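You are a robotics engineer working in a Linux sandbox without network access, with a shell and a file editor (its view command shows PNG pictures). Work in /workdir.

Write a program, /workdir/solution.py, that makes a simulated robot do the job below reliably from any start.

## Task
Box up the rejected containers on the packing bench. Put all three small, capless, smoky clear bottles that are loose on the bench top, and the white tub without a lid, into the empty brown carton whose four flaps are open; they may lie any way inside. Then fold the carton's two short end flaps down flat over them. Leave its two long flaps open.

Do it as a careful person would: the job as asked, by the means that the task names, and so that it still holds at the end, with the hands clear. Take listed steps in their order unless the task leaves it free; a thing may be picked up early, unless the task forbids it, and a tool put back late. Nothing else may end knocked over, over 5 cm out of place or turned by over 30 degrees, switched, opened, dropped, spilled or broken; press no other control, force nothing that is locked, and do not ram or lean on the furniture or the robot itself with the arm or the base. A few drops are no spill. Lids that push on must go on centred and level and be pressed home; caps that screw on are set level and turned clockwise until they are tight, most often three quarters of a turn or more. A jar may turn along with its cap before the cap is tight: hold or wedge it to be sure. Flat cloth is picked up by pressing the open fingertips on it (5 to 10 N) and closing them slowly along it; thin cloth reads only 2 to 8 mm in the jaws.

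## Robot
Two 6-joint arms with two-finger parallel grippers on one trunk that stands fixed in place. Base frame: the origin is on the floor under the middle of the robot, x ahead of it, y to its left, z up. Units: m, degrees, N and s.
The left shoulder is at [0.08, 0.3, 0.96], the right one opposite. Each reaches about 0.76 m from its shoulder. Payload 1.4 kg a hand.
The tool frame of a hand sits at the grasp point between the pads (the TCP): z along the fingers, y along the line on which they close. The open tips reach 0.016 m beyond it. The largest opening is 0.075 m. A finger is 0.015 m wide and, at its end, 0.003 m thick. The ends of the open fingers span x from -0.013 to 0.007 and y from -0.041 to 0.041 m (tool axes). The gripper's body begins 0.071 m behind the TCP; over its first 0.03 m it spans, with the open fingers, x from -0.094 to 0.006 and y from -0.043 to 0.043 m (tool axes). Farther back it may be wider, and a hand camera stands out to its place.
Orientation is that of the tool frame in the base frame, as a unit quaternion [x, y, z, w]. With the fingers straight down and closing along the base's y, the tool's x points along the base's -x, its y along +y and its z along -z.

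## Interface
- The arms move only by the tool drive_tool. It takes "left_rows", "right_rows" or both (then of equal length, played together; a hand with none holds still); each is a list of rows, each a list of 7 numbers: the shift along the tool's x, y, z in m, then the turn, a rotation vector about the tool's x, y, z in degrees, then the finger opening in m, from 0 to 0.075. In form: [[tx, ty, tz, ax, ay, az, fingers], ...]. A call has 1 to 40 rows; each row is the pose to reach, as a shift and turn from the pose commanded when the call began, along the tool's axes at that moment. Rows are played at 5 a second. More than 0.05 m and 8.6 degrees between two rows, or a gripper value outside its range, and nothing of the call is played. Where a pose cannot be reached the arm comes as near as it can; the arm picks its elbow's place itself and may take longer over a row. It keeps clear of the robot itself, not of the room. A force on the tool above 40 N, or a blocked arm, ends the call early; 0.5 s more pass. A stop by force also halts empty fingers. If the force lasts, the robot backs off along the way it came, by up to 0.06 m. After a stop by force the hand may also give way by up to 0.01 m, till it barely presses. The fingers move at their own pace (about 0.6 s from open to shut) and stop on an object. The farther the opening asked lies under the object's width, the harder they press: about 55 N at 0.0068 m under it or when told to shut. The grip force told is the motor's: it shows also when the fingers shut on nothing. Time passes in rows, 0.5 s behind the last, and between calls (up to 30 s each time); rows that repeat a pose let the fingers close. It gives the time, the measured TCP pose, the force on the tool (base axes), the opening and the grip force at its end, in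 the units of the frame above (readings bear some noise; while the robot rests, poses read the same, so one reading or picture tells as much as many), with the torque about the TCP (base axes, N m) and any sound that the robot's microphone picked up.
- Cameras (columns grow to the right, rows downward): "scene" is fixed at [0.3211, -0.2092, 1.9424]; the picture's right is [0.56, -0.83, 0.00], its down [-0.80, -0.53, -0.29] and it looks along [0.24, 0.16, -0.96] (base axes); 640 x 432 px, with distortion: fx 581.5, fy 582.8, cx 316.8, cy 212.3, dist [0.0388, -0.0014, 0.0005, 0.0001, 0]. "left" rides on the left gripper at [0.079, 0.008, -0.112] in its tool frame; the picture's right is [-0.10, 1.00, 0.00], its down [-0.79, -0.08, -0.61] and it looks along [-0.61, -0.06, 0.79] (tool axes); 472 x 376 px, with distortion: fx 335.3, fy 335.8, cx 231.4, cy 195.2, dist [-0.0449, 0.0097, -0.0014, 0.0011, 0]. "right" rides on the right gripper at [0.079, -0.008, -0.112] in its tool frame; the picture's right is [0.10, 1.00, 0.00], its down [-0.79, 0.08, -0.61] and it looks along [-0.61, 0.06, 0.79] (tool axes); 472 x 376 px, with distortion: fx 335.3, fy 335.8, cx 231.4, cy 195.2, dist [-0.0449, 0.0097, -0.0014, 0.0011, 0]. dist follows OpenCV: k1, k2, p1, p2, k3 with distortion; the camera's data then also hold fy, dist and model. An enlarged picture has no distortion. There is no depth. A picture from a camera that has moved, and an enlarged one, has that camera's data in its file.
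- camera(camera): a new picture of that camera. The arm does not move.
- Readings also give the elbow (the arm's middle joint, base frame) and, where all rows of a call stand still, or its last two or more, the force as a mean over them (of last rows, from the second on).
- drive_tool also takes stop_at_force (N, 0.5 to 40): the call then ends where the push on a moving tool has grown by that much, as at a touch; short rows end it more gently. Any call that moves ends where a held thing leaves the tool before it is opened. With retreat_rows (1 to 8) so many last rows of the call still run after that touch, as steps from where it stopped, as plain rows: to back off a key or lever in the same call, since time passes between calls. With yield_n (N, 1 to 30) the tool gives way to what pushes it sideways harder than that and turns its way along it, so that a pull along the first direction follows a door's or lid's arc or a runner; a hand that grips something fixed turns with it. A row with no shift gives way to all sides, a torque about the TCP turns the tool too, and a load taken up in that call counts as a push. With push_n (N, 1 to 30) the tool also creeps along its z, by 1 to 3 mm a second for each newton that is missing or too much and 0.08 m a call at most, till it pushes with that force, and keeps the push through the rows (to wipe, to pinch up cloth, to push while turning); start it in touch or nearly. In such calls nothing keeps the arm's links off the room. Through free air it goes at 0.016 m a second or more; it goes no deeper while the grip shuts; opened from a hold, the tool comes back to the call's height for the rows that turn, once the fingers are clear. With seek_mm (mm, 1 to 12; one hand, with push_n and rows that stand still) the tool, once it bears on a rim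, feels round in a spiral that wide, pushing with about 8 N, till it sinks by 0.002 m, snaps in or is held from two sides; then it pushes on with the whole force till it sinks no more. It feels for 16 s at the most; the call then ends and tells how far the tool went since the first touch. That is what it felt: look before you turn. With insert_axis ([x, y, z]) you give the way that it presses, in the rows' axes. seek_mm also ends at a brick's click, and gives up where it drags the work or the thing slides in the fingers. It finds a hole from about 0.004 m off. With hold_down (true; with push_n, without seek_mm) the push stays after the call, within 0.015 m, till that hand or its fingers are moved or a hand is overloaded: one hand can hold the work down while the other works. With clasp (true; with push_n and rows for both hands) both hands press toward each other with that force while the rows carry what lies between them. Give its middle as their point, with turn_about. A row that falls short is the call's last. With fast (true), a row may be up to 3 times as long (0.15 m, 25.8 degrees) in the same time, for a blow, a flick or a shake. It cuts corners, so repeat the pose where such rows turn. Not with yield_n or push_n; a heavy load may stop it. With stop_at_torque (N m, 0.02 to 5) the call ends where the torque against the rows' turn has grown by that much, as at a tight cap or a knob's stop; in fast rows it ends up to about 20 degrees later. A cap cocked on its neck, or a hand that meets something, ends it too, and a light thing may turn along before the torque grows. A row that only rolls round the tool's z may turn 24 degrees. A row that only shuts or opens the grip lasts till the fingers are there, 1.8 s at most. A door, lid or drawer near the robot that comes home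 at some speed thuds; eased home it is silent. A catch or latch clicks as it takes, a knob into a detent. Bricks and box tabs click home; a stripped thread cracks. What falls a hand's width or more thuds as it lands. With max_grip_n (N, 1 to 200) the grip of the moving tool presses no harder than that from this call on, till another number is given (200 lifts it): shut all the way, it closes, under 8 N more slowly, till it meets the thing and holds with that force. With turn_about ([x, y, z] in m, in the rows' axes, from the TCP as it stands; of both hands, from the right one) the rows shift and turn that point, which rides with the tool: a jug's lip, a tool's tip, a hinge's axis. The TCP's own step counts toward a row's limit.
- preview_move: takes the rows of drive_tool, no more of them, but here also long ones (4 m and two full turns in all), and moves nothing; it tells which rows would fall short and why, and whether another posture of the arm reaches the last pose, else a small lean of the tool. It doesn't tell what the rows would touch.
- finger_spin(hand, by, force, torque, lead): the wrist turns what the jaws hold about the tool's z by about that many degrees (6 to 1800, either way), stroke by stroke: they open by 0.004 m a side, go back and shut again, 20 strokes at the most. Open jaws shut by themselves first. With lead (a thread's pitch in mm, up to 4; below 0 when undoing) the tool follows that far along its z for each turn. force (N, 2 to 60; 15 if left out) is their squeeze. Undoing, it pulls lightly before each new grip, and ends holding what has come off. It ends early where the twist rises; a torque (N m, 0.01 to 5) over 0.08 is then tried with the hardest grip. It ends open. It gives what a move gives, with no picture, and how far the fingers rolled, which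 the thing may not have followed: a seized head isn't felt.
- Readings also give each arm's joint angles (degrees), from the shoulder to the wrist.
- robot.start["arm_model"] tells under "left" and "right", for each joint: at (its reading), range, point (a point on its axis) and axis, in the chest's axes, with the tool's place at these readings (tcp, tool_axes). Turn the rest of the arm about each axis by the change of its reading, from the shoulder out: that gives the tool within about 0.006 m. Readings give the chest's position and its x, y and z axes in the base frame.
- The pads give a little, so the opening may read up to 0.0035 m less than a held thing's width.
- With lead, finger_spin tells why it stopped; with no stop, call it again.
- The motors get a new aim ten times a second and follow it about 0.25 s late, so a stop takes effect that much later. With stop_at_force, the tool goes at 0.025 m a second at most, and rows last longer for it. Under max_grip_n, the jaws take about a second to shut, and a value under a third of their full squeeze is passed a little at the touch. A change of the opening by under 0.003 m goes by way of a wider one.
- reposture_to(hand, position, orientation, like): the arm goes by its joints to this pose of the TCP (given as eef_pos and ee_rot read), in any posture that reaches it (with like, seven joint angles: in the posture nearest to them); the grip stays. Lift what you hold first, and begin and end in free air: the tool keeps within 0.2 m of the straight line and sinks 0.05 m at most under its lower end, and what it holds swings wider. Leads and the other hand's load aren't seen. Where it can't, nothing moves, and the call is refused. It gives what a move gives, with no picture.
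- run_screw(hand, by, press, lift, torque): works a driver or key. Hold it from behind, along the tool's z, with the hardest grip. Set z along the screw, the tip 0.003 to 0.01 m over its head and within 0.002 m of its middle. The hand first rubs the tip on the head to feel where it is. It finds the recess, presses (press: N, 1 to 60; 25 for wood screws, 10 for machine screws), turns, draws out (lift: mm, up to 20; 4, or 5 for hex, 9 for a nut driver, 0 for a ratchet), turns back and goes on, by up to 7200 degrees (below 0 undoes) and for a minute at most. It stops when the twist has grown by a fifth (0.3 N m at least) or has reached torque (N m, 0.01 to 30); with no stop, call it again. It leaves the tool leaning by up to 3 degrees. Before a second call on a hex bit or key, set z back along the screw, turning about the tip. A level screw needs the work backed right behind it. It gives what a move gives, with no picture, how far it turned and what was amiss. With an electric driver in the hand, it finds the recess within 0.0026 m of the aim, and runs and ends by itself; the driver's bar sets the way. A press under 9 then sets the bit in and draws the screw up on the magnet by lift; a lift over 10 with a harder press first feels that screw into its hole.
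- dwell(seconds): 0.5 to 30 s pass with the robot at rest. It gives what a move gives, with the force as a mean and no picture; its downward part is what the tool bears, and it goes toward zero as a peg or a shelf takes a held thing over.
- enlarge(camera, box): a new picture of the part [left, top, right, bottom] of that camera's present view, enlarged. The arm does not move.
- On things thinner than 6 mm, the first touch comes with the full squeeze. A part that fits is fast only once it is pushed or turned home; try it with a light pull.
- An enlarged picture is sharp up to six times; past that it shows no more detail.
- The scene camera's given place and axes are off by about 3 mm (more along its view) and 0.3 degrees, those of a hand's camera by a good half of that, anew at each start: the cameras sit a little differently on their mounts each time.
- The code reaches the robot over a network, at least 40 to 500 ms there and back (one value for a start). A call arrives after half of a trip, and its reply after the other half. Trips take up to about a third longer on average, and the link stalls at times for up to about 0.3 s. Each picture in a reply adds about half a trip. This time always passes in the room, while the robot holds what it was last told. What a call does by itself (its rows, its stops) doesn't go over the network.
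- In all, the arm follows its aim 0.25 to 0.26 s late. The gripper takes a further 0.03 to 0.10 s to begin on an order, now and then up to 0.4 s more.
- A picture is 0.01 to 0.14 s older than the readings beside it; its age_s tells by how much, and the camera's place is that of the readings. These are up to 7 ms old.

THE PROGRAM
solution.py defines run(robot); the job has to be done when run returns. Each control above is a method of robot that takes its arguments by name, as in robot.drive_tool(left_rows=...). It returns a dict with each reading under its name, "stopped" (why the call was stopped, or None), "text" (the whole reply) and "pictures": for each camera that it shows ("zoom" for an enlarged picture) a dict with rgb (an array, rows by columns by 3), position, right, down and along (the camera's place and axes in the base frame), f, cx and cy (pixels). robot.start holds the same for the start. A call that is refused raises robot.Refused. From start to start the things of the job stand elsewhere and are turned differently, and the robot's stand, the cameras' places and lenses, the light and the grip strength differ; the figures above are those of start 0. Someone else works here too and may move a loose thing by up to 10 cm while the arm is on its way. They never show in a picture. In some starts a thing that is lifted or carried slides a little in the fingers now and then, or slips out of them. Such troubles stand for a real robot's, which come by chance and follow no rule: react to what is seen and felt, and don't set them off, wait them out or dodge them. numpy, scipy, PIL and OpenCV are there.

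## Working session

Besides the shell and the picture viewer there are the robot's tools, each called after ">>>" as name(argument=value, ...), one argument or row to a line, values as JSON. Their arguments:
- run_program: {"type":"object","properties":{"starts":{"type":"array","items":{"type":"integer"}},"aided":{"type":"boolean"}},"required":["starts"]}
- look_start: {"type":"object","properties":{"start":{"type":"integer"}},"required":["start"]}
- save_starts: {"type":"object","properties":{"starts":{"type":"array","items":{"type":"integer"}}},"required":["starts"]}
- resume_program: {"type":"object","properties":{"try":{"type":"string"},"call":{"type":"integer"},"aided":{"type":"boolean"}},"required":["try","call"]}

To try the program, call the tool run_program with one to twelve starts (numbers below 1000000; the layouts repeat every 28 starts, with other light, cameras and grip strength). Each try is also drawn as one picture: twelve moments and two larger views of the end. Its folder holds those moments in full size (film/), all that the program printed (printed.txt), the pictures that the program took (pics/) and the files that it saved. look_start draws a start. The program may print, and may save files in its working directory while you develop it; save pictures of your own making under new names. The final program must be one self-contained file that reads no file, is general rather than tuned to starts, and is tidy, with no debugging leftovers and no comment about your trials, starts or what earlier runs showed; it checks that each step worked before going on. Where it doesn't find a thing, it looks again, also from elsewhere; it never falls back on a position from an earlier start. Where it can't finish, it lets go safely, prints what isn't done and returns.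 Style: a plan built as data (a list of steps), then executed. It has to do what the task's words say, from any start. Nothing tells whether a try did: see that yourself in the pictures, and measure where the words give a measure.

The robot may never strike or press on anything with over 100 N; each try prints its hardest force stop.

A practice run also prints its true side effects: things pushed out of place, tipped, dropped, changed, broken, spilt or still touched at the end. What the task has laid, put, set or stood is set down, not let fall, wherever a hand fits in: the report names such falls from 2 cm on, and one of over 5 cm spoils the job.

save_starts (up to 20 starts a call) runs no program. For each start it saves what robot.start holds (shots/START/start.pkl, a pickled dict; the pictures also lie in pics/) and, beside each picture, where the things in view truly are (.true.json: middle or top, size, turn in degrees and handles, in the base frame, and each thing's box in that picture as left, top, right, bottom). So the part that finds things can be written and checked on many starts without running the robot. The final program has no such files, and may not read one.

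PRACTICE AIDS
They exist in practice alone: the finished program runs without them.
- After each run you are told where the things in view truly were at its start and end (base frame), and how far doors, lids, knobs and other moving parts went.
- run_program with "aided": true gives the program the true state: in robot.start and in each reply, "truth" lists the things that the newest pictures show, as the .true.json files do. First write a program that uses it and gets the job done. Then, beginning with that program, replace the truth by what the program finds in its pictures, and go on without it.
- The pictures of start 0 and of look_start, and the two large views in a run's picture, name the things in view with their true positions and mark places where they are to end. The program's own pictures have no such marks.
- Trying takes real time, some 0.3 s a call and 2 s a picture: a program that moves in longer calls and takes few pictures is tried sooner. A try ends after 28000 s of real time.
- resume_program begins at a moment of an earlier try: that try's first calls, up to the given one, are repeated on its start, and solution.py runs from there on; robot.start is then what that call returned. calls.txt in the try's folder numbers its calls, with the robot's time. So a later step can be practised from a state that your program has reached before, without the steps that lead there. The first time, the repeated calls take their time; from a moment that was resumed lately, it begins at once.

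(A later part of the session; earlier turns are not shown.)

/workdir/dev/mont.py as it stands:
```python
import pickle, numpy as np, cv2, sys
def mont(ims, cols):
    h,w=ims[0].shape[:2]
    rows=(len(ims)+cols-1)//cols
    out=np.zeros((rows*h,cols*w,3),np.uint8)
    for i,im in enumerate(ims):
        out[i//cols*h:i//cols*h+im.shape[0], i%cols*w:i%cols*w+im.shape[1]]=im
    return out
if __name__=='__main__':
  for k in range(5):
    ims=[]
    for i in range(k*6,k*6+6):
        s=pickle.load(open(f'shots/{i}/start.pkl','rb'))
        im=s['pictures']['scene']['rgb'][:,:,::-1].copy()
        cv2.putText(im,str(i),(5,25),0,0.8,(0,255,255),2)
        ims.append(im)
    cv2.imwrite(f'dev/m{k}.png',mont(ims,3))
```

```bash
cd /workdir; cat src/c_vision.py
```

```text
# ---------------------------------------------------------------- seeing

def read(image, pixels):
    """The image's values at any array of pixel positions; zero outside the image."""
    count = pixels.size // 2
    rows = np.resize(pixels.astype(np.float32), (count // 1024 + 1, 1024, 2))
    values = cv2.remap(image, rows, None, cv2.INTER_LINEAR)
    return values.reshape(-1, *image.shape[2:])[:count].reshape(pixels.shape[:-1] + image.shape[2:])


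def camera_pose(picture):
    axes = np.c_[picture["right"], picture["down"], picture["along"]]
    return np.array(picture["position"], float), Rotation.from_matrix(axes).as_matrix()


class View:
    """An undistorted picture, the pose of its camera, and maps of what it shows."""

    def __init__(self, picture, position, axes):
        self.position, self.axes = position, axes
        self.focal = np.array([picture["f"], picture.get("fy", picture["f"])])
        self.centre = np.array([picture["cx"], picture["cy"]])
        rgb = np.asarray(picture["rgb"], np.float32)
        self.size = rgb.shape[1::-1]
        if picture.get("dist") is not None:
            lens = np.vstack([np.c_[np.diag(self.focal), self.centre], UP])
            maps = cv2.initUndistortRectifyMap(lens, np.array(picture["dist"]), None, lens, self.size, cv2.CV_32FC1)
            rgb = cv2.remap(rgb, *maps, cv2.INTER_LINEAR, borderMode=cv2.BORDER_REPLICATE)
        red, green, blue = np.moveaxis(np.log(cv2.GaussianBlur(rgb, (0, 0), 0.8) + 6), -1, 0)
        self.colour = np.dstack([red - green, green - blue, green])
        self.clear = np.ones(green.shape, np.uint8)
        self.cardboard = self.amber = self.edges = self.depth = None

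    def local(self, points):
        return (points - self.position) @ self.axes

    def pixels(self, local):
        return self.centre + self.focal * local[..., :2] / np.maximum(local[..., 2:], 0.01)

    def project(self, points):
        return self.pixels(self.local(points))

    def cover(self, spheres):
        """A mask of the convex hull of the spheres."""
        ring = np.radians(np.arange(0, 360, 30))
        rims = self.local(spheres[:, None, :3]) + spheres[:, None, 3:] * np.c_[np.cos(ring), np.sin(ring), 0 * ring]
        hull = cv2.convexHull(self.pixels(rims).reshape(-1, 2).round().astype(np.int32))
        return cv2.fillConvexPoly(np.zeros_like(self.clear), hull, 1) > 0

    def bench_colour(self):
        x, y = grid(np.arange(0.55, 0.73, 0.01), np.arange(-0.6, 0.6, 0.01))
        pixels = self.project(np.c_[x, y, 0 * x + BENCH_Z])
        colours = read(self.colour, pixels[read(self.clear, pixels) > 0])
        return np.median(colours[np.abs(colours[:, :2] - [0.03, 0.1]).max(1) < 0.14], 0)

    def classify(self, bench):
        """Map cardboard and amber by their colour against the bench's, and edges by their doubled direction."""
        red, yellow, light = np.moveaxis(self.colour - bench, -1, 0)
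        self.amber = ramp(red, 0.08, 0.2) * ramp(light - 2 * red, -1.3, -1.6)
        self.cardboard = ramp(red + yellow, 0.08, 0.3) * ramp(yellow - red, 0.32, 0.2) * (1 - self.amber)
        self.pale = ramp(np.hypot(red, yellow), 0.25, 0.13) * ramp(light, -1.1, -0.7)
        brighter = cv2.morphologyEx(light - red - yellow, cv2.MORPH_TOPHAT, np.ones((7, 7)))
        self.bright_line = cv2.GaussianBlur(ramp(brighter, 0.03, 0.1) * ramp(light, -0.6, -0.3), (0, 0), 1.0)
        dx, dy = (cv2.Sobel(self.colour, cv2.CV_32F, *order, scale=1 / 8) for order in ((1, 0), (0, 1)))
        xx, yy, xy = (cv2.GaussianBlur(dot(a, b), (0, 0), 1.0) for a, b in ((dx, dx), (dy, dy), (dx, dy)))
        self.edges = cv2.GaussianBlur(np.dstack([xx - yy, 2 * xy]) / (xx + yy + 0.015 ** 2)[..., None], (0, 0), 1.0)

    def limit(self, solids):
        """Note how far each pixel sees before one of the boxes is in the way."""
        across = (np.dstack(np.meshgrid(*(np.arange(1, n, 3) for n in self.size))) - self.centre) / self.focal
        rays = across @ self.axes.T[:2] + self.axes[:, 2]
        depth = np.min([solid.ray_depth(self.position, rays) for solid in solids], 0).astype(np.float32)
        self.depth = cv2.resize(cv2.erode(depth, None), self.size, interpolation=cv2.INTER_NEAREST) * self.clear

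    def sees(self, points):
        local = self.local(points)
        return (local[..., 2] > 0.03) & (local[..., 2] < read(self.depth, self.pixels(local).round()))

    def edge_match(self, points, tangents):
        """From -1 to 1, how well the picture's edges run along the tangents at the points."""
        pixels = self.project(points)
        dx, dy = np.moveaxis(unit(self.project(points + 1e-4 * tangents) - pixels + 1e-9), -1, 0)
        return -dot(read(self.edges, pixels), np.stack([dx * dx - dy * dy, 2 * dx * dy], -1))


def outline(view, boxes):
    """Points along the joint outline of boxes: as weights of the boxes' corners, and their outward normals."""
    covered, corners = np.zeros_like(view.clear), np.vstack(boxes)
    pixels, single = view.pixels(corners), np.eye(len(corners))
    weights, normals = [], []
    for first in range(0, len(corners), 8):
        hull = first + cv2.convexHull(pixels[first:first + 8].astype(np.float32), returnPoints=False)[:, 0]
        cv2.fillConvexPoly(covered, (16 * pixels[hull]).round().astype(np.int32), 1, shift=4)
        following = np.roll(hull, -1)
        sides = pixels[following] - pixels[hull]
        walked = np.r_[0, np.cumsum(np.linalg.norm(sides, axis=1))]
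        share, side = np.modf(np.interp(np.arange(0.5, walked[-1], 4), walked, np.arange(len(walked))))
        side, share = side.astype(int), share[:, None]
        weights.append((1 - share) * single[hull[side]] + share * single[following[side]])
        normals.append(unit(sides[side])[:, ::-1] * [1, -1])
    weights, normals = np.vstack(weights), np.vstack(normals)
    pixels = view.pixels(weights @ corners)
    shown = (read(covered, pixels + 2.5 * normals) == 0) & (read(view.clear, pixels) > 0)
    return weights[shown], normals[shown]


def fit_carton(views, model, spread, widths):
    """Find the parameters, about zero with the given spread, that lay the carton's outline on its edges.

    The model gives the carton's corners in each camera's axes. Each outline point is drawn to the cardboard edges
    near it, within a width in pixels that shrinks. Also returns how well each view bears the outline out, 0 to 1.
    """
    count = len(spread)
    params = np.zeros(count)
    for width in widths:
        steps = np.arange(-int(4 * width) - 2, int(4 * width) + 3.0)
        shapes = np.array([model(p * spread) for p in params + np.vstack([np.zeros(count), 0.01 * np.eye(count)])])
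        slopes, edges, owners = [], [], []
        for k, view in enumerate(views):
            weights, normals = outline(view, shapes[0, k])
            pixels = view.pixels(weights @ shapes[:, k].reshape(count + 1, -1, 3))
            across = pixels[0][:, None] + normals[:, None] * steps[:, None]
            profile, clear = read(view.cardboard, across), read(view.clear, across)
            edges.append(np.maximum(profile[:, :-4] - profile[:, 4:], 0) ** 2 * clear[:, :-4] * clear[:, 4:])
            slopes.append(100 * dot(pixels[1:] - pixels[0], normals).T)
            owners += [k] * len(normals)
        slopes, edges, steps, change = np.vstack(slopes), np.vstack(edges), steps[2:-2], np.zeros(count)
        for _ in range(8):
            near = edges * np.exp(-0.5 * ((steps - (slopes @ change)[:, None]) / width) ** 2)
            mass = near.sum(1) + 1e-9
            trust = mass / (mass + 0.5)
            pull = slopes.T * trust / (4 * width ** 2)
            change = np.linalg.solve(pull @ slopes + np.eye(count), pull @ (near @ steps / mass) - params)
        params = params + change
    return params * spread, np.bincount(owners, trust, len(views)) / (np.bincount(owners, None, len(views)) + 10)


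def spot_carton(view):
    """Roughly where a patch of cardboard of the open carton's size lies on the bench."""
    x, y, yaw = grid(np.arange(0.5, 0.74, 0.01), np.arange(-0.3, 0.31, 0.01), np.arange(-25, 26, 5))
    u, v = grid(np.linspace(-1, 1, 7), np.linspace(-1, 1, 9))
    border = np.maximum(np.abs(u), np.abs(v)) == 1
    inner = np.c_[u * (HALF_WIDTH + 0.01), v * (HALF_LENGTH + 0.005), 0 * u + BENCH_Z + 0.16]
    outer = np.c_[u * (HALF_WIDTH + 0.055), v * (HALF_LENGTH + 0.045), 0 * u + BENCH_Z + 0.16][border]
    inside, outside = (read(view.cardboard, view.project(np.c_[x, y, 0 * x][:, None] + points @ turn("z", -yaw)))
                       for points in (inner, outer))
    best = np.argmax(2 * inside.mean(1) - outside.mean(1))
    return Carton([x[best], y[best], yaw[best], 102, 102, 107, 107])


def refine_carton(view, guess):
    spread = np.array([0.015, 0.015, 4, 4, 4, 4, 4])
    change, support = fit_carton([view], lambda p: [view.local(Carton(guess.state + p).corners())], spread,
                                 (12, 8, 5, 3, 2, 1.2, 1.2))
    return Carton(guess.state + change), support[0]


def contour_marks(kind):
    """Points on a container's contour, as rows of height, radius, angle round it and whether it is on a rim."""
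    shape = SHAPES[kind]
    top = shape.length / 2
    shoulder = top - (0.03 if kind == "bottle" else 0.008)
    marks = [(top, shape.mouth_radius - 0.001, angle, 1) for angle in range(0, 360, 20)]
    marks += [(0.002 - top, shape.radius - 0.002, angle, 1) for angle in range(210, 331, 24)]
    marks += [(z, shape.radius - 0.0005, angle, 0) for z in np.linspace(0.008 - top, shoulder, 6) for angle in (0, 180)]
    if kind == "bottle":
        marks += [(z, shape.mouth_radius, angle, 0) for z in (top - 0.003, top - 0.008) for angle in (0, 180)]
        marks += [(shoulder + 0.002, shape.radius - 0.001, angle, 1) for angle in range(30, 151, 30)]
    return np.array(marks).T


def likeness(views, kind, centres, axes):
    """From -1 to 1, how well the views show such a container at each of the poses."""
    height, radius, angle, on_rim = contour_marks(kind)[:, :, None]
    cos, sin = np.cos(np.radians(angle)), np.sin(np.radians(angle))
    total, seen = np.zeros(len(centres)), np.zeros(len(centres))
    for view in views:
        ray = unit(centres - view.position)[:, None]
        aside = unit(np.cross(ray, axes[:, None]) + 1e-9)
        away = np.cross(axes[:, None], aside)
        rim = radius * (cos * aside + sin * away)
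        points = centres[:, None] + height * axes[:, None] + rim
        tangents = np.where(on_rim, cos * away - sin * aside, np.cross(aside, ray))
        within, match = view.project(0.7 * points + 0.3 * centres[:, None]), view.edge_match(points, tangents)
        if kind == "bottle":
            match = 0.6 * match + 0.6 * read(view.amber, within) - 0.2
        else:
            mouth = read(view.bright_line, view.project(points)) - read(view.bright_line, within) - 0.3
            match = 0.8 * match + 0.6 * (height[:, 0] == height.max()) * mouth + read(view.pale, within) - 1
        visible = view.sees(points)
        total += (match * visible).mean(1)
        seen += visible.mean(1)
    return total / (seen + 0.25)


def resting(kind, carton, x, y, heading=None):
    """Centres and axes of containers on the bench or the carton's floor, upright or lying towards heading."""
    shape = SHAPES[kind]
    u, v, _ = np.abs(carton.local(np.c_[x, y, 0 * x])).T
    ground = np.where((u < HALF_WIDTH) & (v < HALF_LENGTH), FLOOR_Z, BENCH_Z)
    if heading is None:
        return np.c_[x, y, ground + shape.length / 2], np.tile(UP, (len(x), 1))
    return np.c_[x, y, ground + shape.radius], turn("z", heading)[:, :, 0]


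def best_item(views, kind, carton, places, lying):
    """The pose, at or near one of the places, that looks most like such a container, and its likeness."""
    poses = np.vstack([places.T, np.zeros(len(places))])
    offsets = [grid([0], [0], np.arange(0, 360, 15) if lying else [0])]
    offsets += [grid(*[step * np.arange(-2, 3)] * 2, [-2e3 * step, 0, 2e3 * step] if lying else [0])
                for step in (0.003, 0.001)]
    for offset, keep in zip(offsets, (30, 5, 1)):
        poses = (poses[:, :, None] + offset[:, None]).reshape(3, -1)
        centres, axes = resting(kind, carton, poses[0], poses[1], poses[2] if lying else None)
        scores = np.concatenate([likeness(views, kind, centres[k:k + 4000], axes[k:k + 4000])
                                 for k in range(0, len(centres), 4000)])
        best = np.argsort(-scores)[:keep]
        poses = poses[:, best]
    return Item(kind, centres[best[0]], axes[best[0]]), scores[best[0]]


def find_items(views, carton, least=0.33):
    """The containers that the views show, on the bench or in the carton."""
    for view in views:
        view.limit(carton.solids())
    items = []
    for kind, shape in SHAPES.items():
        for _ in range(shape.count):
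            best, best_score = None, least
            for lying, step in ((False, 0.005), (True, 0.008)):
                places = grid(np.arange(0.47, 0.87, step), np.arange(-0.7, 0.7, step)).T
                centres = resting(kind, carton, *places.T, 0 * places[:, 0] if lying else None)[0]
                free = np.min([s.distance(centres) for s in carton.solids()[:4] + [i.solid() for i in items]], 0)
                hints = [view.sees(centres) * (read(cv2.dilate(view.amber, None, iterations=6), view.project(centres))
                                               if kind == "bottle" else 1) for view in views]
                places = places[(free > 0.7 * shape.radius) & (np.max(hints, 0) > 0.5)]
                if len(places) and best_score < 0.55:
                    item, score = best_item(views, kind, carton, places, lying)
                    if score - 0.05 * lying > best_score:
                        best, best_score = item, score
            if best is None:
                break
            best.score = best_score
            items.append(best)
            for view in views:
                view.depth[view.cover(best.spheres() + [0, 0, 0, 0.002])] = 0
    return items
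```

```bash
cd /workdir; cat src/d_plan.py; cat dev/t3.py dev/common.py
```

```text
# ---------------------------------------------------------------- planning

BENCH = slab(0.43, BENCH_Z)
ITEM_TOP = BENCH_Z + 0.105
APPROACH, LIFT, GOOD_GAP = 0.07, 0.03, 0.022
Grasp = namedtuple("Grasp", "score side item p rot opening")


class Setback(Exception):
    """Something did not go as planned; the step may be tried again."""


def clearance(side, q, hand, solids):
    centres, radii, _ = arm_spheres(side, q, hand)
    return np.min([(solid.distance(centres) - radii).min(-1) for solid in solids], 0)


def pose_gaps(side, p, rot, hand, solids):
    """The arm's clearance at each tool pose, or -1 where it is out of reach."""
    q, reachable = inverse(side, p, rot)
    gaps = np.full(len(p), -1.0)
    if reachable.any():
        gaps[reachable] = clearance(side, q[reachable], hand, solids)
    return gaps


def lowest(side, q, hand):
    centres, radii, _ = arm_spheres(side, q, hand)
    return (centres[..., 2] - radii).min(-1)


def resample(path, count):
    length = np.r_[0, np.cumsum(np.linalg.norm(np.diff(path, axis=0) * JOINT_LEVER, axis=1) + 1e-9)]
    return np.stack([np.interp(np.linspace(0, length[-1], count), length, joint) for joint in path.T], -1)


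def relax(side, path, hand, solids):
    """Shorten a joint path while pushing it away from the solids."""
    softness = 0.006

    def cost(flat):
        q = np.vstack([path[0], flat.reshape(-1, 6) / JOINT_LEVER, path[-1]])
        step = np.diff(q * JOINT_LEVER, axis=0)
        centres, radii, joints = arm_spheres(side, q[1:-1], hand)
        total, push = (step ** 2).sum(), np.zeros_like(centres)
        for solid in solids:
            distance = solid.distance(centres)
            near = distance - radii < 0.06
            penalty = 2e-3 * np.exp((radii - distance)[near] / softness)
            normal = (solid.distance(centres[near] + 1e-5 * np.eye(3)[:, None]) - distance[near]).T / 1e-5
            total += penalty.sum()
            push[near] -= normal * penalty[:, None] / softness
        origins, axes = forward(side, q[1:-1])[2:]
        moved = (joints > np.arange(6)[:, None]).astype(float)
        torque = moved @ np.cross(centres, push) - np.cross(origins, moved @ push)
        return 100 * total, 100 * (2 * (step[:-1] - step[1:]) + dot(torque, axes) / JOINT_LEVER).ravel()

    bounds = list(zip(JOINT_LOW * JOINT_LEVER, JOINT_HIGH * JOINT_LEVER)) * (len(path) - 2)
    best = minimize(cost, (path[1:-1] * JOINT_LEVER).ravel(), jac=True, method="L-BFGS-B", bounds=bounds,
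                    options={"maxiter": 150, "ftol": 1e-5})
    return np.vstack([path[0], best.x.reshape(-1, 6) / JOINT_LEVER, path[-1]])


def plan_path(side, start, goal, hand, solids):
    """A joint path clear of the solids that also stays above loose things, as far as its ends allow."""
    ends = np.array([start, goal])
    end_gap = clearance(side, ends, hand, solids).min()
    wanted = min(0.03, end_gap - 0.003)
    solids = solids + [slab(0.46, min(ITEM_TOP, lowest(side, ends, hand).min()) - max(end_gap, 0.01))]
    best = np.linspace(start, goal, 200)
    best_gap = clearance(side, best, hand, solids).min()
    for height in (1.05, 1.12, 0.95):
        if best_gap > wanted:
            break
        lifted = ends[:, None] - np.radians(np.arange(0, 50, 2))[:, None] * np.eye(6)[1]
        over = lifted[[0, 1], np.argmax(np.minimum(lowest(side, lifted, hand), height), 1)]
        path = resample(relax(side, resample(np.vstack([start, over, goal]), 50), hand, solids), 200)
        gap = clearance(side, path, hand, solids).min()
        if gap > best_gap:
            best, best_gap = path, gap
    if best_gap < min(0, end_gap) - 0.003:
        raise Setback(f"the {side} arm has no clear way")
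    return best


def viewpoint(side, eye, target, solids):
    """A tool pose that has the hand's camera near eye and shows target just under the fingertips."""
    *shift, dip = grid(*[0.03 * np.arange(-4, 5)] * 3, [6, 12, 18])
    eyes = eye + np.transpose(shift)
    ray = unit(target - eyes)
    rot = tool_axes(bearing(ray), np.degrees(np.arccos(-ray[:, 2])) - 38 + dip)
    p = eyes - rot @ [0.079, 0, -0.112]
    gaps = pose_gaps(side, p, rot, hand_spheres(side, 0), solids + [slab(0.46, ITEM_TOP)])
    best = np.argmax(10 * np.minimum(gaps, 0.045) - np.linalg.norm(shift, axis=0) - 1e-3 * np.abs(dip - 12))
    return p[best], rot[best]


def held_width(item):
    return 2 * (item.shape.mouth_radius if item.upright else item.shape.radius)


def best_grasp(side, item, solids):
    """The roomiest way to take an upright thing by its top, or a lying one round its middle."""
    opening = min(WIDE_OPEN, held_width(item) + 0.024)
    if item.upright:
        heading, pitch, short = grid(np.arange(-90, 91, 5), np.arange(42, 79, 4), [0, 0.005, 0.01])
        rot = tool_axes(heading, pitch)
        p = item.centre + (item.shape.length / 2 - 0.007) * UP - short[:, None] * turn("z", heading)[:, :, 0]
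        sideways = np.abs(heading - bearing(item.centre - arm_base(side)))
        cost = 5e-5 * sideways + 1e-4 * np.abs(pitch - 58) + 4e-4 * np.maximum(np.abs(pitch - 58) - 8, 0) + short
    else:
        rot = tool_axes(*grid(np.arange(-90, 91, 10), np.arange(10, 61, 5), np.arange(-90, 91, 10)))
        p = np.tile(item.centre + 0.004 * UP, (len(rot), 1))
        skew, slant = np.abs(rot[:, :, 1] @ item.axis), np.abs(rot[:, 2, 1])
        cost = 0.02 * (skew + slant) + np.maximum(skew - 0.55, 0) + np.maximum(slant - 0.45, 0)
    hand = hand_spheres(side, opening)
    shifts = [LIFT * UP] + [-back * rot[:, :, 2] for back in (0, APPROACH / 2, APPROACH)]
    gaps = np.min([pose_gaps(side, p + shift, rot, hand, solids) for shift in shifts], 0)
    gaps[pose_gaps(side, p, rot, hand, [BENCH]) < 0.003] = -1
    scores = np.minimum(gaps, GOOD_GAP) - cost
    best = np.argmax(scores)
    return Grasp(scores[best], side, item, p[best], rot[best], opening)


def slot(side, kind, carton, packed):
    """Where in the carton a thing should go, so that it leaves room for the hands that bring the others.

    The tub is taller than the hinges, so it goes where the folded flaps leave a gap.
    """
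    if kind == "tub":
        return np.array([0.048, 0.0])
    far_end_taken = any(item.kind == kind and carton.local(item.centre)[1] * SIDES[side] < -0.04 for item in packed)
    return np.array([-0.024, -0.018 * SIDES[side]] if far_end_taken else [-0.014, -0.075 * SIDES[side]])


def best_place(side, load, opening, carton, packed):
    """The roomiest tool pose that sets a load, given in the tool's axes, down in the carton; and its clearance."""
    hand, spheres = np.r_[hand_spheres(side, opening), load.spheres()], load.spheres()
    walls, others = carton.solids(), [other.solid(-0.003) for other in packed]
    wanted, shape = slot(side, load.kind, carton, packed), load.shape

    def rate(options):
        u, v, heading, pitch, roll, drop = options
        rot = tool_axes(heading * SIDES[side], pitch, roll * SIDES[side])
        below = (spheres[:, 3] - rot[:, 2] @ (spheres[:, :3] - load.centre).T).max(1)
        p = carton.world(np.c_[u, v, FLOOR_Z + below + drop]) - rot @ load.centre
        gaps = np.minimum(pose_gaps(side, p, rot, hand, walls + others),
                          pose_gaps(side, p + LIFT * UP, rot, hand, walls))
        tilt = np.degrees(np.arccos(np.clip((rot @ load.axis)[:, 2], -1, 1)))
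        cost = 0.35 * np.hypot(u - wanted[0], v - wanted[1]) + 0.4 * drop + np.maximum(drop - 0.01, 0)
        cost += 2 * np.maximum(below + drop - shape.radius - 0.04, 0)
        if load.upright:
            cost += 1.5e-4 * tilt + 6e-4 * np.maximum(tilt - 12, 0)
        if load.kind == "tub":
            cost += np.maximum(np.abs(v) - 0.01, 0)
        return np.minimum(gaps, GOOD_GAP) - cost, gaps, p, rot

    random = np.random.default_rng(0)
    low, high = np.array([[-0.07, -0.12, -100, 30, -20, 0], [0.07, 0.12, 0, 75, 20, 0.035]])[:, :, None]
    options = low + (high - low) * random.random((6, 3000))
    for spread in (0.1, 0.07, 0.05, 0.03, 0.02, 0.01, 0):
        scores, gaps, p, rot = rate(options)
        order = np.argsort(-scores)
        elite = options[:, order[:25]]
        scatter = np.repeat(elite, 20, 1) + spread * (high - low) * random.normal(size=(6, 500))
        options = np.c_[elite, np.clip(scatter, low, high)]
    return p[order[0]], rot[order[0]], gaps[order[0]]


def folding_path(side, carton):
    """Joint angles that lead the shut fingertips round a short flap's hinge, from behind it to just below flat."""
    index, sign = list(SIDES).index(side), SIDES[side]
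    angles = np.linspace(max(carton.angles[index], 102) + 12, -8, 32)
    cos, sin = np.cos(np.radians(angles)), np.sin(np.radians(angles))
    u, heading, first, last = grid([-0.04, -0.02, 0, 0.02], np.arange(20, 86, 5), [60, 70, 78], [40, 47, 54, 61])
    tips = carton.world(np.c_[0 * cos, sign * (FLAPS[index].hinge_out - 0.08 * cos + 0.006 * sin),
                              FLAPS[index].hinge_z + 0.08 * sin + 0.006 * cos])
    rot = tool_axes(-sign * heading[:, None], last[:, None] + (first - last)[:, None] * np.clip(angles / 100, 0, 1))
    p = tips + u[:, None, None] * carton.axes[:, 0] - 0.016 * rot[..., 2]
    hand = hand_spheres(side, 0)
    behind_tips, gaps = hand[hand[:, 2] < -0.02], GOOD_GAP + 0.01
    for k in (0, 6, 12, 18, 24, 29, 31):
        solids = carton.solids()[:4] + carton.flaps()[2:] + [carton.flap(index, max(angles[k], 0))]
        gaps = np.minimum(gaps, pose_gaps(side, p[:, k], rot[:, k], behind_tips, solids))
    best = np.argmax(gaps - 0.1 * np.abs(u))
    if gaps[best] < 0:
        raise Setback(f"the {side} hand has no room to fold its flap")
    return inverse(side, p[best], rot[best])[0]
exec(open('dev/common.py').read())
def hp(R):
    z=R[:,2]; return '%d/%d'%(round(float(bearing(z))),round(np.degrees(np.arccos(-z[2]))))
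def in_hand(it,p,R):
    l=Item(it.kind,(it.centre-p)@R,it.axis@R); l.upright=it.upright; return l
for i in map(int,sys.argv[1:]):
    C,loose=from_truth(load_layout(i)); packed=[]; t=time.time(); out=''; done={'left':0,'right':0}
    while loose:
        side=lambda it:"left" if C.local(it.centre)[1]>0 else "right"
        S=lambda it:C.solids()+[k.solid() for k in loose+packed if k is not it]+[slab(max(0.76,it.centre[0]+0.06),0.935)]
        G=[best_grasp(side(it),it,S(it)) for it in loose]
        wait=lambda g:g.item.kind=='bottle' and slot(g.side,'bottle',C,packed)[0]<-0.02 and len({side(k) for k in loose if k.kind=='bottle'})>1
        g=max(G,key=lambda g:g.score-0.02*wait(g)); it=g.item; s=g.side
        load=in_hand(it,g.p,g.rot); p,R,gap=best_place(s,load,min(0.075,held_width(it)+0.018),C,packed)
        c=p+R@load.centre; drop=lowest(s,inverse(s,p,R)[0],load.spheres())-FLOOR_Z; c[2]=FLOOR_Z+it.shape.length/2
        H=np.r_[hand_spheres(s,held_width(it)),load.spheres()]
        path=plan_path(s,inverse(s,g.p+LIFT*UP,g.rot)[0],inverse(s,p+LIFT*UP,R)[0],H,S(it)[:-1]+[BENCH])
        pg=clearance(s,path,H,S(it)[:-1]).min(); gg=pose_gaps(s,g.p[None],g.rot[None],hand_spheres(s,g.opening),S(it))[0]
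        loose.remove(it); packed.append(Item(it.kind,c))
        out+=' | %s%s %2d %s>%2d %s d%d t%d p%2d'%(s[0],it.kind[0],min(gg*1e3,99),hp(g.rot),gap*1e3,(C.local(c)[:2]*1e3).round().astype(int).tolist(),drop*1e3,np.degrees(np.arccos((R@load.axis)[2])),pg*1e3)
    for s in SIDES:
        q=folding_path(s,C); p,R=forward(s,q)[:2]; h=hand_spheres(s,0); out+=' F%s %d'%(hp(R[-1]),1e3*clearance(s,q,h,C.flaps()[2:]).min())
    print(i,out.replace(', ',','),'%.0fs'%(time.time()-t),flush=True)
import sys,pickle,glob,time,json,os; sys.path.insert(0,'dev')
for f in sorted(glob.glob('src/[a-y]_*.py')): exec(compile(open(f).read(),f,'exec'))
from mont import mont
np.set_printoptions(precision=2,suppress=True,linewidth=200)
def is_item(t): return 'bottle' in t['name'] or 'tub' in t['name']
def kind_of(t): return 'bottle' if 'bottle' in t['name'] else 'tub'
def load_layout(i):
    th={}
    for c in ['scene','left','right']:
        for t in json.load(open(f'shots/{i}/pics/000_{c}.true.json'))['things']: th[(t['name'],tuple(t['centre']))]=t
    return list(th.values())
def from_truth(th):
    c=[t for t in th if t['name']=='bench carton'][0]; fl=(103,100,109,106) if c['yaw']<0 else (100,103,106,109)
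    return Carton([*c['centre'][:2],c['yaw']%180-90,*fl]),[Item(kind_of(t),t['centre']) for t in th if is_item(t)]
def draw_item(im,v,it,col=(0,255,0),k=1):
    h,r,a,_=contour_marks(it.kind)[:,:,None]; aside=unit(np.cross(unit(it.centre-v.position),it.axis)); away=np.cross(it.axis,aside)
    for u in v.project(it.centre+h*it.axis+r*(np.cos(np.radians(a))*aside+np.sin(np.radians(a))*away)): cv2.circle(im,tuple((((u+.5)*k-.5)*16).round().astype(int)),14,col,-1,cv2.LINE_AA,4)
```

```bash
cd /workdir; cat dev/core.py | sed -n 1,400p; echo ------; cat dev/dbg.py; echo -----; cat dev/p4.py
```

```text
import numpy as np
import cv2
from scipy.optimize import minimize
from scipy.spatial.transform import Rotation

UP = np.array([0.0, 0.0, 1.0])
BENCH_Z = 0.82
SIDES = {"left": 1, "right": -1}
UPPER_ARM, FOREARM, WRIST_LINK, TCP_AHEAD, TCP_ASIDE = 0.264, 0.2522, 0.0739, 0.1663, 0.044
JOINT_LOW = np.radians([-120, -80, 11, -70, -84, -114])
JOINT_HIGH = np.radians([120, 110, 155, 98, 84, 114])
JOINT_LEVER = np.array([0.55, 0.55, 0.4, 0.25, 0.17, 0.12])
OPEN = 0.075


def unit(v):
    return v / np.linalg.norm(v, axis=-1, keepdims=True)


def dot(a, b):
    return (a * b).sum(-1)


def turn(axis, degrees):
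    a = np.radians(np.asarray(degrees, float))
    i, j = {"x": (1, 2), "y": (2, 0), "z": (0, 1)}[axis]
    m = np.broadcast_to(np.eye(3), a.shape + (3, 3)).copy()
    m[..., i, i] = m[..., j, j] = np.cos(a)
    m[..., j, i], m[..., i, j] = np.sin(a), -np.sin(a)
    return m


def tool_axes(heading, pitch, roll=0.0):
    return turn("z", heading) @ turn("y", 180 - np.asarray(pitch, float)) @ turn("z", roll)


def forward(side, q):
    c, s = np.cos(q[..., :1]), np.sin(q[..., :1])
    out, across = np.concatenate([c, s, 0 * c], -1), np.concatenate([-s, c, 0 * c], -1)
    lean = np.cumsum(q[..., 1:4], -1)[..., None]
    links = np.sin(lean) * out[..., None, :] + np.cos(lean) * UP
    base = np.array([0.06, 0.3 * SIDES[side], 0.96]) + 0 * out
    shoulder = base + 0.02 * out
    elbow = shoulder + UPPER_ARM * links[..., 0, :]
    knuckle = elbow + FOREARM * links[..., 1, :]
    wrist = knuckle + WRIST_LINK * links[..., 2, :]
    under = np.cross(across, links[..., 2, :])
    z = np.cos(q[..., 4:5]) * links[..., 2, :] + np.sin(q[..., 4:5]) * across
    x = np.cos(q[..., 5:]) * under + np.sin(q[..., 5:]) * np.cross(z, under)
    origins = np.stack([base, shoulder, elbow, knuckle, wrist, wrist], -2)
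    axes = np.stack([UP + 0 * out, across, across, across, -under, z], -2)
    return wrist + TCP_AHEAD * z + TCP_ASIDE * x, np.stack([x, np.cross(z, x), z], -1), origins, axes


def inverse(side, p, rot):
    x, z = rot[..., 0], rot[..., 2]
    wrist = p - TCP_AHEAD * z - TCP_ASIDE * x - [0.06, 0.3 * SIDES[side], 0.96]
    out = unit(wrist * [1, 1, 0])
    across = np.cross(UP, out)
    link = unit(z - dot(z, across)[..., None] * across)
    knuckle = wrist - WRIST_LINK * link - 0.02 * out
    cosine = (dot(knuckle, knuckle) - UPPER_ARM ** 2 - FOREARM ** 2) / (2 * UPPER_ARM * FOREARM)
    elbow = np.arccos(np.clip(cosine, -1, 1))
    shoulder = (np.arctan2(dot(knuckle, out), knuckle[..., 2])
                - np.arctan2(FOREARM * np.sin(elbow), UPPER_ARM + FOREARM * np.cos(elbow)))
    under = np.cross(across, link)
    q = np.stack(np.broadcast_arrays(
        np.arctan2(out[..., 1], out[..., 0]), shoulder, elbow,
        np.arctan2(dot(link, out), link[..., 2]) % (2 * np.pi) - shoulder - elbow,
        np.arcsin(dot(z, across)), np.arctan2(dot(np.cross(under, x), z), dot(under, x))), -1)
    return q, ((q >= JOINT_LOW) & (q <= JOINT_HIGH)).all(-1)


def hand_spheres(side, opening):
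    outline = [(0.016, -0.008, 0.003), (0.002, -0.017, 0.006), (-0.014, -0.029, 0.010),
               (-0.030, -0.047, 0.016), (-0.047, -0.091, 0.024), (-0.066, -0.094, 0.024)]
    spheres = [(x, sign * (opening / 2 + thick - 0.002), z, 0.002) for sign in (-1, 1)
               for z, back, thick in outline for x in np.linspace(0.005, back + 0.002, int(-back / 0.02) + 2)]
    spheres += [(x, y, -0.075, 0.012) for x in np.linspace(-0.004, -0.084, 5) for y in (-0.033, 0.033)]
    spheres += [(x, y, -0.075, 0.012) for x in (-0.004, -0.084) for y in (-0.011, 0.011)]
    spheres += [(-0.044, 0, z, 0.031) for z in np.linspace(-0.1, -0.17, 4)] + [(-0.08, 0, -0.098, 0.018)]
    spheres += [(x, 0.006 * SIDES[side], -0.121, 0.006) for x in np.linspace(0, 0.064, 5)]
    return np.array(spheres + [(0.086, 0.008 * SIDES[side], -0.12, 0.017)])


def arm_spheres(side, q, hand):
    p, rot, origins, axes = forward(side, q)
    elbow, knuckle, wrist = (origins[..., k:k + 1, :] for k in (2, 3, 4))
    share = np.linspace(0, 1, 8)[:, None]
    centres = [p[..., None, :] + hand[:, :3] @ np.swapaxes(rot, -1, -2),
               wrist + 0.052 * axes[..., 4:5, :], (wrist + knuckle) / 2, knuckle + share * (elbow - knuckle)]
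    radii = np.r_[hand[:, 3], 0.036, 0.034, np.full(8, 0.033)]
    joints = np.r_[np.full(len(hand), 6), 4, 4, np.full(8, 3)]
    return np.concatenate(centres, -2), radii, joints, origins, axes


class Solid:
    def __init__(self, centre, axes, half, is_round=False):
        self.centre, self.axes, self.half, self.is_round = np.array(centre, float), axes, np.array(half), is_round

    def distance(self, points):
        local = (points - self.centre) @ self.axes
        over = np.abs(local) - self.half
        if self.is_round:
            over[..., 0] = np.hypot(local[..., 0], local[..., 1]) - self.half[0]
            over[..., 1] = -1
        a, b, c = over[..., 0], over[..., 1], over[..., 2]
        inside = np.minimum(np.maximum(np.maximum(a, b), c), 0)
        return np.sqrt(np.maximum(a, 0) ** 2 + np.maximum(b, 0) ** 2 + np.maximum(c, 0) ** 2) + inside


def clearance(side, q, hand, solids):
    centres, radii = arm_spheres(side, q, hand)[:2]
    return np.min([(s.distance(centres) - radii).min(-1) for s in solids], 0)


def resample(path, count):
    length = np.r_[0, np.cumsum(np.linalg.norm(np.diff(path, axis=0) * JOINT_LEVER, axis=1) + 1e-9)]
    return np.stack([np.interp(np.linspace(0, length[-1], count), length, joint) for joint in path.T], -1)


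def relax(side, path, hand, solids):
    soft, weight = 0.006, 2e-3

    def cost(flat):
        q = np.vstack([path[0], flat.reshape(-1, 6) / JOINT_LEVER, path[-1]])
        step = np.diff(q * JOINT_LEVER, axis=0)
        centres, radii, joints, origins, axes = arm_spheres(side, q[1:-1], hand)
        total, push = (step ** 2).sum(), np.zeros_like(centres)
        for solid in solids:
            gap = solid.distance(centres) - radii
            near = gap < 0.06
            if near.any():
                penalty = weight * np.exp(-gap[near] / soft)
                probes = solid.distance(centres[near] + 1e-5 * np.eye(3)[:, None]).T
                normal = (probes - solid.distance(centres[near])[:, None]) / 1e-5
                total += penalty.sum()
                push[near] -= normal * penalty[:, None] / soft
        moved = (joints > np.arange(6)[:, None]).astype(float)
        torque = moved @ np.cross(centres, push) - np.cross(origins, moved @ push)
        return 100 * total, 100 * (2 * (step[:-1] - step[1:]) + dot(torque, axes) / JOINT_LEVER).ravel()

    bounds = list(zip(JOINT_LOW * JOINT_LEVER, JOINT_HIGH * JOINT_LEVER)) * (len(path) - 2)
    best = minimize(cost, (path[1:-1] * JOINT_LEVER).ravel(), jac=True, method="L-BFGS-B", bounds=bounds,
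                    options={"maxiter": 120, "ftol": 1e-5})
    return np.vstack([path[0], best.x.reshape(-1, 6) / JOINT_LEVER, path[-1]])


def raised(side, q, hand, height):
    tries = q - np.radians(np.arange(0, 50.0, 2))[:, None] * [0, 1, 0, 0, 0, 0]
    centres, radii = arm_spheres(side, tries, hand)[:2]
    lowest = (centres[..., 2] - radii).min(-1)
    return tries[np.argmax(np.minimum(lowest, height))]


def plan_path(side, start, goal, hand, solids):
    ends = clearance(side, np.array([start, goal]), hand, solids).min()
    straight = np.linspace(start, goal, 80)
    best, best_gap = straight, clearance(side, straight, hand, solids).min()
    for height in (1.05, 1.12):
        if best_gap > min(0.02, ends - 0.003):
            break
        guess = np.array([start, raised(side, start, hand, height), raised(side, goal, hand, height), goal])
        path = resample(relax(side, resample(guess, 50), hand, solids), 200)
        gap = clearance(side, path, hand, solids).min()
        if gap > best_gap:
            best, best_gap = path, gap
    return best, best_gap


def angle_between(a, b):
    return np.degrees(Rotation.from_matrix(np.swapaxes(a, -1, -2) @ b).magnitude())


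class Arms:
    def __init__(self, robot):
        self.robot, self.reply = robot, robot.start
        self.aim = {side: self.measured(side) for side in SIDES}
        self.opening = {side: OPEN for side in SIDES}

    def measured(self, side):
        return (np.array(self.reply[side + "_eef_pos"]),
                Rotation.from_quat(self.reply[side + "_ee_rot"]).as_matrix())

    def joints(self, side):
        return inverse(side, *self.aim[side])[0]

    def play(self, poses, openings=None, **options):
        self.opening.update(openings or {})
        count = max(len(p) for p, _ in poses.values())
        for first in range(0, count, 40):
            rows = {}
            for side, (p, rot) in poses.items():
                index = np.minimum(np.arange(first, min(first + 40, count)), len(p) - 1)
                p0, rot0 = self.aim[side]
                turns = Rotation.from_matrix(rot0.T @ rot[index]).as_rotvec(degrees=True)
                rows[side + "_rows"] = np.c_[(p[index] - p0) @ rot0, turns,
                                             np.full(len(index), self.opening[side])].tolist()
                self.aim[side] = p[index[-1]], rot[index[-1]]
            self.reply = self.robot.drive_tool(**rows, **options)
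            if self.reply["stopped"] or "out of reach" in self.reply["text"]:
                print('STOP', self.reply["stopped"], [l for l in self.reply["text"].split('\n') if 'reach' in l])
                self.aim.update({side: self.measured(side) for side in poses})
                return False
        return True

    def follow(self, paths, step=0.03, **options):
        poses = {}
        for side, path in paths.items():
            p, rot = forward(side, resample(path, 300))[:2]
            effort = np.cumsum(np.maximum(np.linalg.norm(np.diff(p, axis=0), axis=1) / step,
                                          angle_between(rot[:-1], rot[1:]) / min(7.0, 220 * step)))
            count = int(effort[-1]) + 3
            marks = np.interp(np.arange(1, count + 1), [0, 2, count - 2, count],
                              np.array([0, 1, count - 3, count - 2]) / (count - 2)) if count > 4 else np.arange(1, count + 1) / count
            index = np.minimum(np.searchsorted(effort, marks * effort[-1]) + 1, len(p) - 1)
            index[-1] = len(p) - 1
            poses[side] = p[index], rot[index]
        return self.play(poses, **options)

    def line(self, goals, step=0.015, hold=0, **options):
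        poses = {}
        count = max(max(np.linalg.norm(p - self.aim[s][0]) / step, angle_between(self.aim[s][1], rot) / 5)
                    for s, (p, rot) in goals.items())
        share = np.minimum(np.arange(1, int(count) + 2 + hold) / (int(count) + 1), 1)[:, None]
        for side, (p, rot) in goals.items():
            p0, rot0 = self.aim[side]
            twist = Rotation.from_matrix(rot0.T @ rot).as_rotvec()
            poses[side] = p0 + share * (p - p0), rot0 @ Rotation.from_rotvec(share * twist).as_matrix()
        return self.play(poses, **options)

    def grip(self, openings, rows=1, **options):
        return self.line({side: self.aim[side] for side in openings}, hold=rows - 1, openings=openings, **options)

    def settle(self, goals, step=0.012, tolerance=0.002, tries=3):
        for _ in range(tries):
            errors = {side: p - self.measured(side)[0] for side, (p, _) in goals.items()}
            if max(np.linalg.norm(e) for e in errors.values()) < tolerance:
                break
            if not self.line({side: (self.aim[side][0] + errors[side], goals[side][1]) for side in goals}, step):
                return False
        return True
------

import pickle, time
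LOG=[]
def project(pic,P):
    P=np.asarray(P,float)-pic['position']
    x=P@pic['right'];y=P@pic['down'];z=P@pic['along']
    x=x/z;y=y/z
    if 'dist' in pic and pic['dist'] is not None:
        k1,k2,p1,p2,k3=pic['dist']; r2=x*x+y*y; g=1+k1*r2+k2*r2**2+k3*r2**3
        x,y=x*g+2*p1*x*y+p2*(r2+2*x*x), y*g+p1*(r2+2*y*y)+2*p2*x*y
    return np.stack([pic['cx']+pic['f']*x,pic['cy']+pic.get('fy',pic['f'])*y],-1)
def report(A,tag,sides=('left','right')):
    for s in sides:
        p,R=A.measured(s); r=A.reply
        print(tag,s,'t',r['t'],'aim',np.round(A.aim[s][0],3),'err',np.round((p-A.aim[s][0])*1e3,1),'rot',np.round(Rotation.from_matrix(R@A.aim[s][1].T).as_rotvec(degrees=True),1),'F',r[s+'_contact_force'],'open',r[s+'_opening'],r[s+'_finger_force'])
def snap(A,cam,tag=''):
    r=A.robot.camera(camera=cam); LOG.append((tag,cam,r,A.reply)); return r
def zoom(A,c,half=60,tag=''):
    u,v=project(A.robot.start['pictures']['scene'],c)
    r=A.robot.enlarge(camera='scene',box=[int(max(0,u-half*1.45)),int(max(0,v-half)),int(min(639,u+half*1.45)),int(min(431,v+half))])
    LOG.append((tag,'zoom',r,A.reply)); return r
def truth_solids(truth):
    S=[BENCH]
    for t in truth:
        if t['name']=='bench carton': S+=carton_solids(*t['centre'][:2],t['yaw']%180-90)
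        if 'bottle' in t['name'] or 'tub' in t['name']: S.append(Solid(t['centre'],np.eye(3),np.array(t['size'])/2,True))
    return S
def flaps(r,tag=''):
    print(tag,[(t['name'][6:],t.get('now',t['centre']),t.get('yaw','')) for t in r['truth'] if 'bench carton' in t['name']])
def goto(A,goals,S):
    paths={}
    for s,(p,R) in goals.items():
        q,ok=inverse(s,np.array(p,float),R); assert ok,(s,p,np.degrees(q))
        t=time.time(); paths[s],gap=plan_path(s,A.joints(s),q,hand_spheres(s,A.opening[s]),S); print('plan',s,'gap %.3f'%gap,'%.1fs'%(time.time()-t))
    return A.follow(paths)
-----
def tstate(r,carton,items):
    th=r['truth']
    c=[t for t in th if t['name']=='bench carton'][0]
    fl={}
    for t in th:
        if t['name'].startswith('bench carton') and 'flap' in t['name']:
            d=np.array(t['pivot'])-c['centre']
            fl[(0 if d[1]>0 else 1) if 'short' in t['name'] else (2 if d[0]<0 else 3)]=t['now']
    C=Carton(*c['centre'][:2],c['yaw']%180-90,[fl.get(k,[101,101,107,107][k]) for k in range(4)])
    its=[]
    for t in th:
        if 'bottle' in t['name'] or 'tub' in t['name']:
            its.append(Item('bottle' if 'bottle' in t['name'] else 'tub',t['centre']))
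            if t['tilt']>5: print('TILTED',t)
    print('state',np.round(C.origin,3),C.yaw,C.flaps,[(i.kind[0],i.centre.tolist()) for i in its])
    return C,its
def run(robot):
    try: run2(robot)
    finally: pickle.dump(LOG,open('log.pkl','wb'))

def zoom_world(A,lo,hi,tag):
    P=np.array([(x,y,z) for x in(lo[0],hi[0]) for y in(lo[1],hi[1]) for z in(lo[2],hi[2])])
    uv=project(A.robot.start['pictures']['scene'],P); a=np.maximum(uv.min(0),0); b=np.minimum(uv.max(0),[639,431])
    r=A.robot.enlarge(camera='scene',box=[int(a[0]),int(a[1]),int(b[0]),int(b[1])]); LOG.append((tag,'zoom',r,A.reply))
    print('zoom',a.round(),b.round(),r['pictures']['zoom']['rgb'].shape,r['pictures']['zoom']['f'])
def run2(robot):
    A=Arms(robot); V=lambda *a:np.array(a,float)
    PARK={s:(V(0.27,0.4*SIDES[s],1.0),tool_axes(10*SIDES[s],25)) for s in SIDES}
    goto(A,PARK,[BENCH])
    r=snap(A,'scene','parked'); C,items=tstate(r,None,None)
    for s in SIDES:
        for t in snap(A,s,'parked')['truth']:
            if ('bottle' in t['name'] or 'tub' in t['name']) and not any(np.linalg.norm(i.centre-t['centre'])<0.01 for i in items): items.append(Item('bottle' if 'bottle' in t['name'] else 'tub',t['centre']))
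    y=C.origin[1]
    zoom_world(A,C.origin+[-0.15,-0.2,0.82],C.origin+[0.15,0.2,1.03],'carton')
    zoom_world(A,(0.46,y+0.14,0.82),(0.84,0.6,0.92),'tile'); zoom_world(A,(0.46,-0.6,0.82),(0.84,y-0.14,0.92),'tile')
    for it in items: zoom(A,it.centre,37,'item')
    rng=np.random.default_rng(int(C.origin[0]*1e4))
    S=C.solids()+[k.solid() for k in items]+[BENCH,Solid((0.95,0.3,0.9),np.eye(3),(0.2,0.6,0.06))]
    for s,sg in SIDES.items():
        A.opening[s]=0.0; H=hand_spheres(s,0.0); poses=[]
        fixed=[(V(0.40,y+sg*0.25,1.12),tool_axes(-sg*40,0)),(V(0.42,sg*0.40,1.06),tool_axes(-sg*10,0)),(V(0.55,y+sg*0.3,1.12),tool_axes(-sg*70,20))]
        poses=[g for g in fixed if inverse(s,*g)[1]]
        print('fixed',[bool(inverse(s,*g)[1]) for g in fixed])
        while len(poses)<10:
            p=V(rng.uniform(0.3,0.7),sg*rng.uniform(-0.05,0.55),rng.uniform(0.95,1.2)); R=tool_axes(-sg*rng.uniform(0,100),rng.uniform(0,60),rng.uniform(-15,15))
            q,ok=inverse(s,p,R)
            if not ok or clearance(s,q,H,S)<0.045: continue
            cam=p+R@[0.079,0,-0.112]; d=C.origin+0.93*UP-cam
            if np.linalg.norm(d)>0.25 and np.linalg.norm(d)<0.55 and unit(d)@R@[-0.61,0,0.79]>np.cos(np.radians(22)): poses.append((p,R))
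        for g in poses:
            goto(A,{s:g},S); snap(A,s,'view')
        A.opening[s]=OPEN
        for it in items:
            if C.local(it.centre)[1]*sg<0: continue
            o=grasp_options(s,it,C.solids()+[k.solid() for k in items if k is not it])
            if not o: continue
            sc,p,R=max(o,key=lambda a:a[0]-0.0005*abs(hp(a[2])[1]-54))
            for tag,g in(('high',(p-0.10*R[:,2]+0.03*UP,R)),('pre',(p-0.07*R[:,2]+0.01*UP,R))):
                if inverse(s,*g)[1] and clearance(s,inverse(s,*g)[0],hand_spheres(s,OPEN),S)>0.012: goto(A,{s:g},S); snap(A,s,tag)
        goto(A,{s:PARK[s]},S)
```

```bash
cd /workdir; grep -n "hide_hand" -A22 dev/vis0.py | head -60; cat dev/show.py dev/mont.py; ls runs runs/006_start0 runs/006_start0/film; cat runs/006_start0/calls.txt | head -20
```

```text
119:def hide_hand(view, side, p, rot, opening):
120-    for sign in (-1, 1):
121-        finger = [(x, sign * (opening / 2 + y), z) for z, back, thick in FINGER for x in (0.006, back) for y in (0, thick)]
122-        view.hide(view.local(p + np.array(finger) @ rot.T), 4)
123-    view.clear[-75:] = 0
124-FINGER = [(0.016, -0.008, 0.003), (0.002, -0.017, 0.006), (-0.014, -0.029, 0.010),
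125-               (-0.030, -0.047, 0.016), (-0.047, -0.091, 0.024), (-0.066, -0.094, 0.024)]
import sys,pickle,cv2; sys.path.insert(0,'dev')
from mont import mont
tags=sys.argv[1].split(','); step=int(sys.argv[2]); ims=[]
for run in sys.argv[3:]:
  for tag,cam,r,rep in pickle.load(open(run+'/log.pkl','rb')):
    if tag in tags:
        im=r['pictures'][cam]['rgb'][:,:,::-1]
        if cam in('left','right'): im=im[::-1,::-1]
        im=cv2.resize(im,(380,300),interpolation=cv2.INTER_AREA); cv2.putText(im,run.split('start')[1]+cam[0]+tag,(5,20),0,0.6,(0,255,255),1); ims.append(im)
cv2.imwrite('dev/v.png',mont(ims[::step][:20],5))
import pickle, numpy as np, cv2, sys
def mont(ims, cols):
    h,w=ims[0].shape[:2]
    rows=(len(ims)+cols-1)//cols
    out=np.zeros((rows*h,cols*w,3),np.uint8)
    for i,im in enumerate(ims):
        out[i//cols*h:i//cols*h+im.shape[0], i%cols*w:i%cols*w+im.shape[1]]=im
    return out
if __name__=='__main__':
  for k in range(5):
    ims=[]
    for i in range(k*6,k*6+6):
        s=pickle.load(open(f'shots/{i}/start.pkl','rb'))
        im=s['pictures']['scene']['rgb'][:,:,::-1].copy()
        cv2.putText(im,str(i),(5,25),0,0.8,(0,255,255),2)
        ims.append(im)
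    cv2.imwrite(f'dev/m{k}.png',mont(ims,3))
runs:
003_start7
004_start22
005_start19
005_start5
006_start0
006_start1
006_start13
006_start17
006_start3
006_start8

runs/006_start0:
calls.txt
film
film.png
log.pkl
pics
printed.txt
solution.py

runs/006_start0/film:
00_0s.png
01_3s.png
02_15s.png
03_20s.png
04_27s.png
05_39s.png
06_45s.png
07_59s.png
08_66s.png
09_71s.png
10_84s.png
11_88s.png
1 2.5 s drive_tool
2 2.6 s camera
3 2.8 s camera
4 3.0 s camera
5 3.2 s enlarge
6 3.4 s enlarge
7 3.6 s enlarge
8 3.8 s enlarge
9 4.0 s enlarge
10 4.2 s enlarge
11 4.4 s enlarge
12 7.7 s drive_tool
13 7.8 s camera
14 10.6 s drive_tool
15 10.7 s camera
16 14.7 s drive_tool
17 14.8 s camera
18 16.5 s drive_tool
19 16.6 s camera
20 20.1 s drive_tool
```

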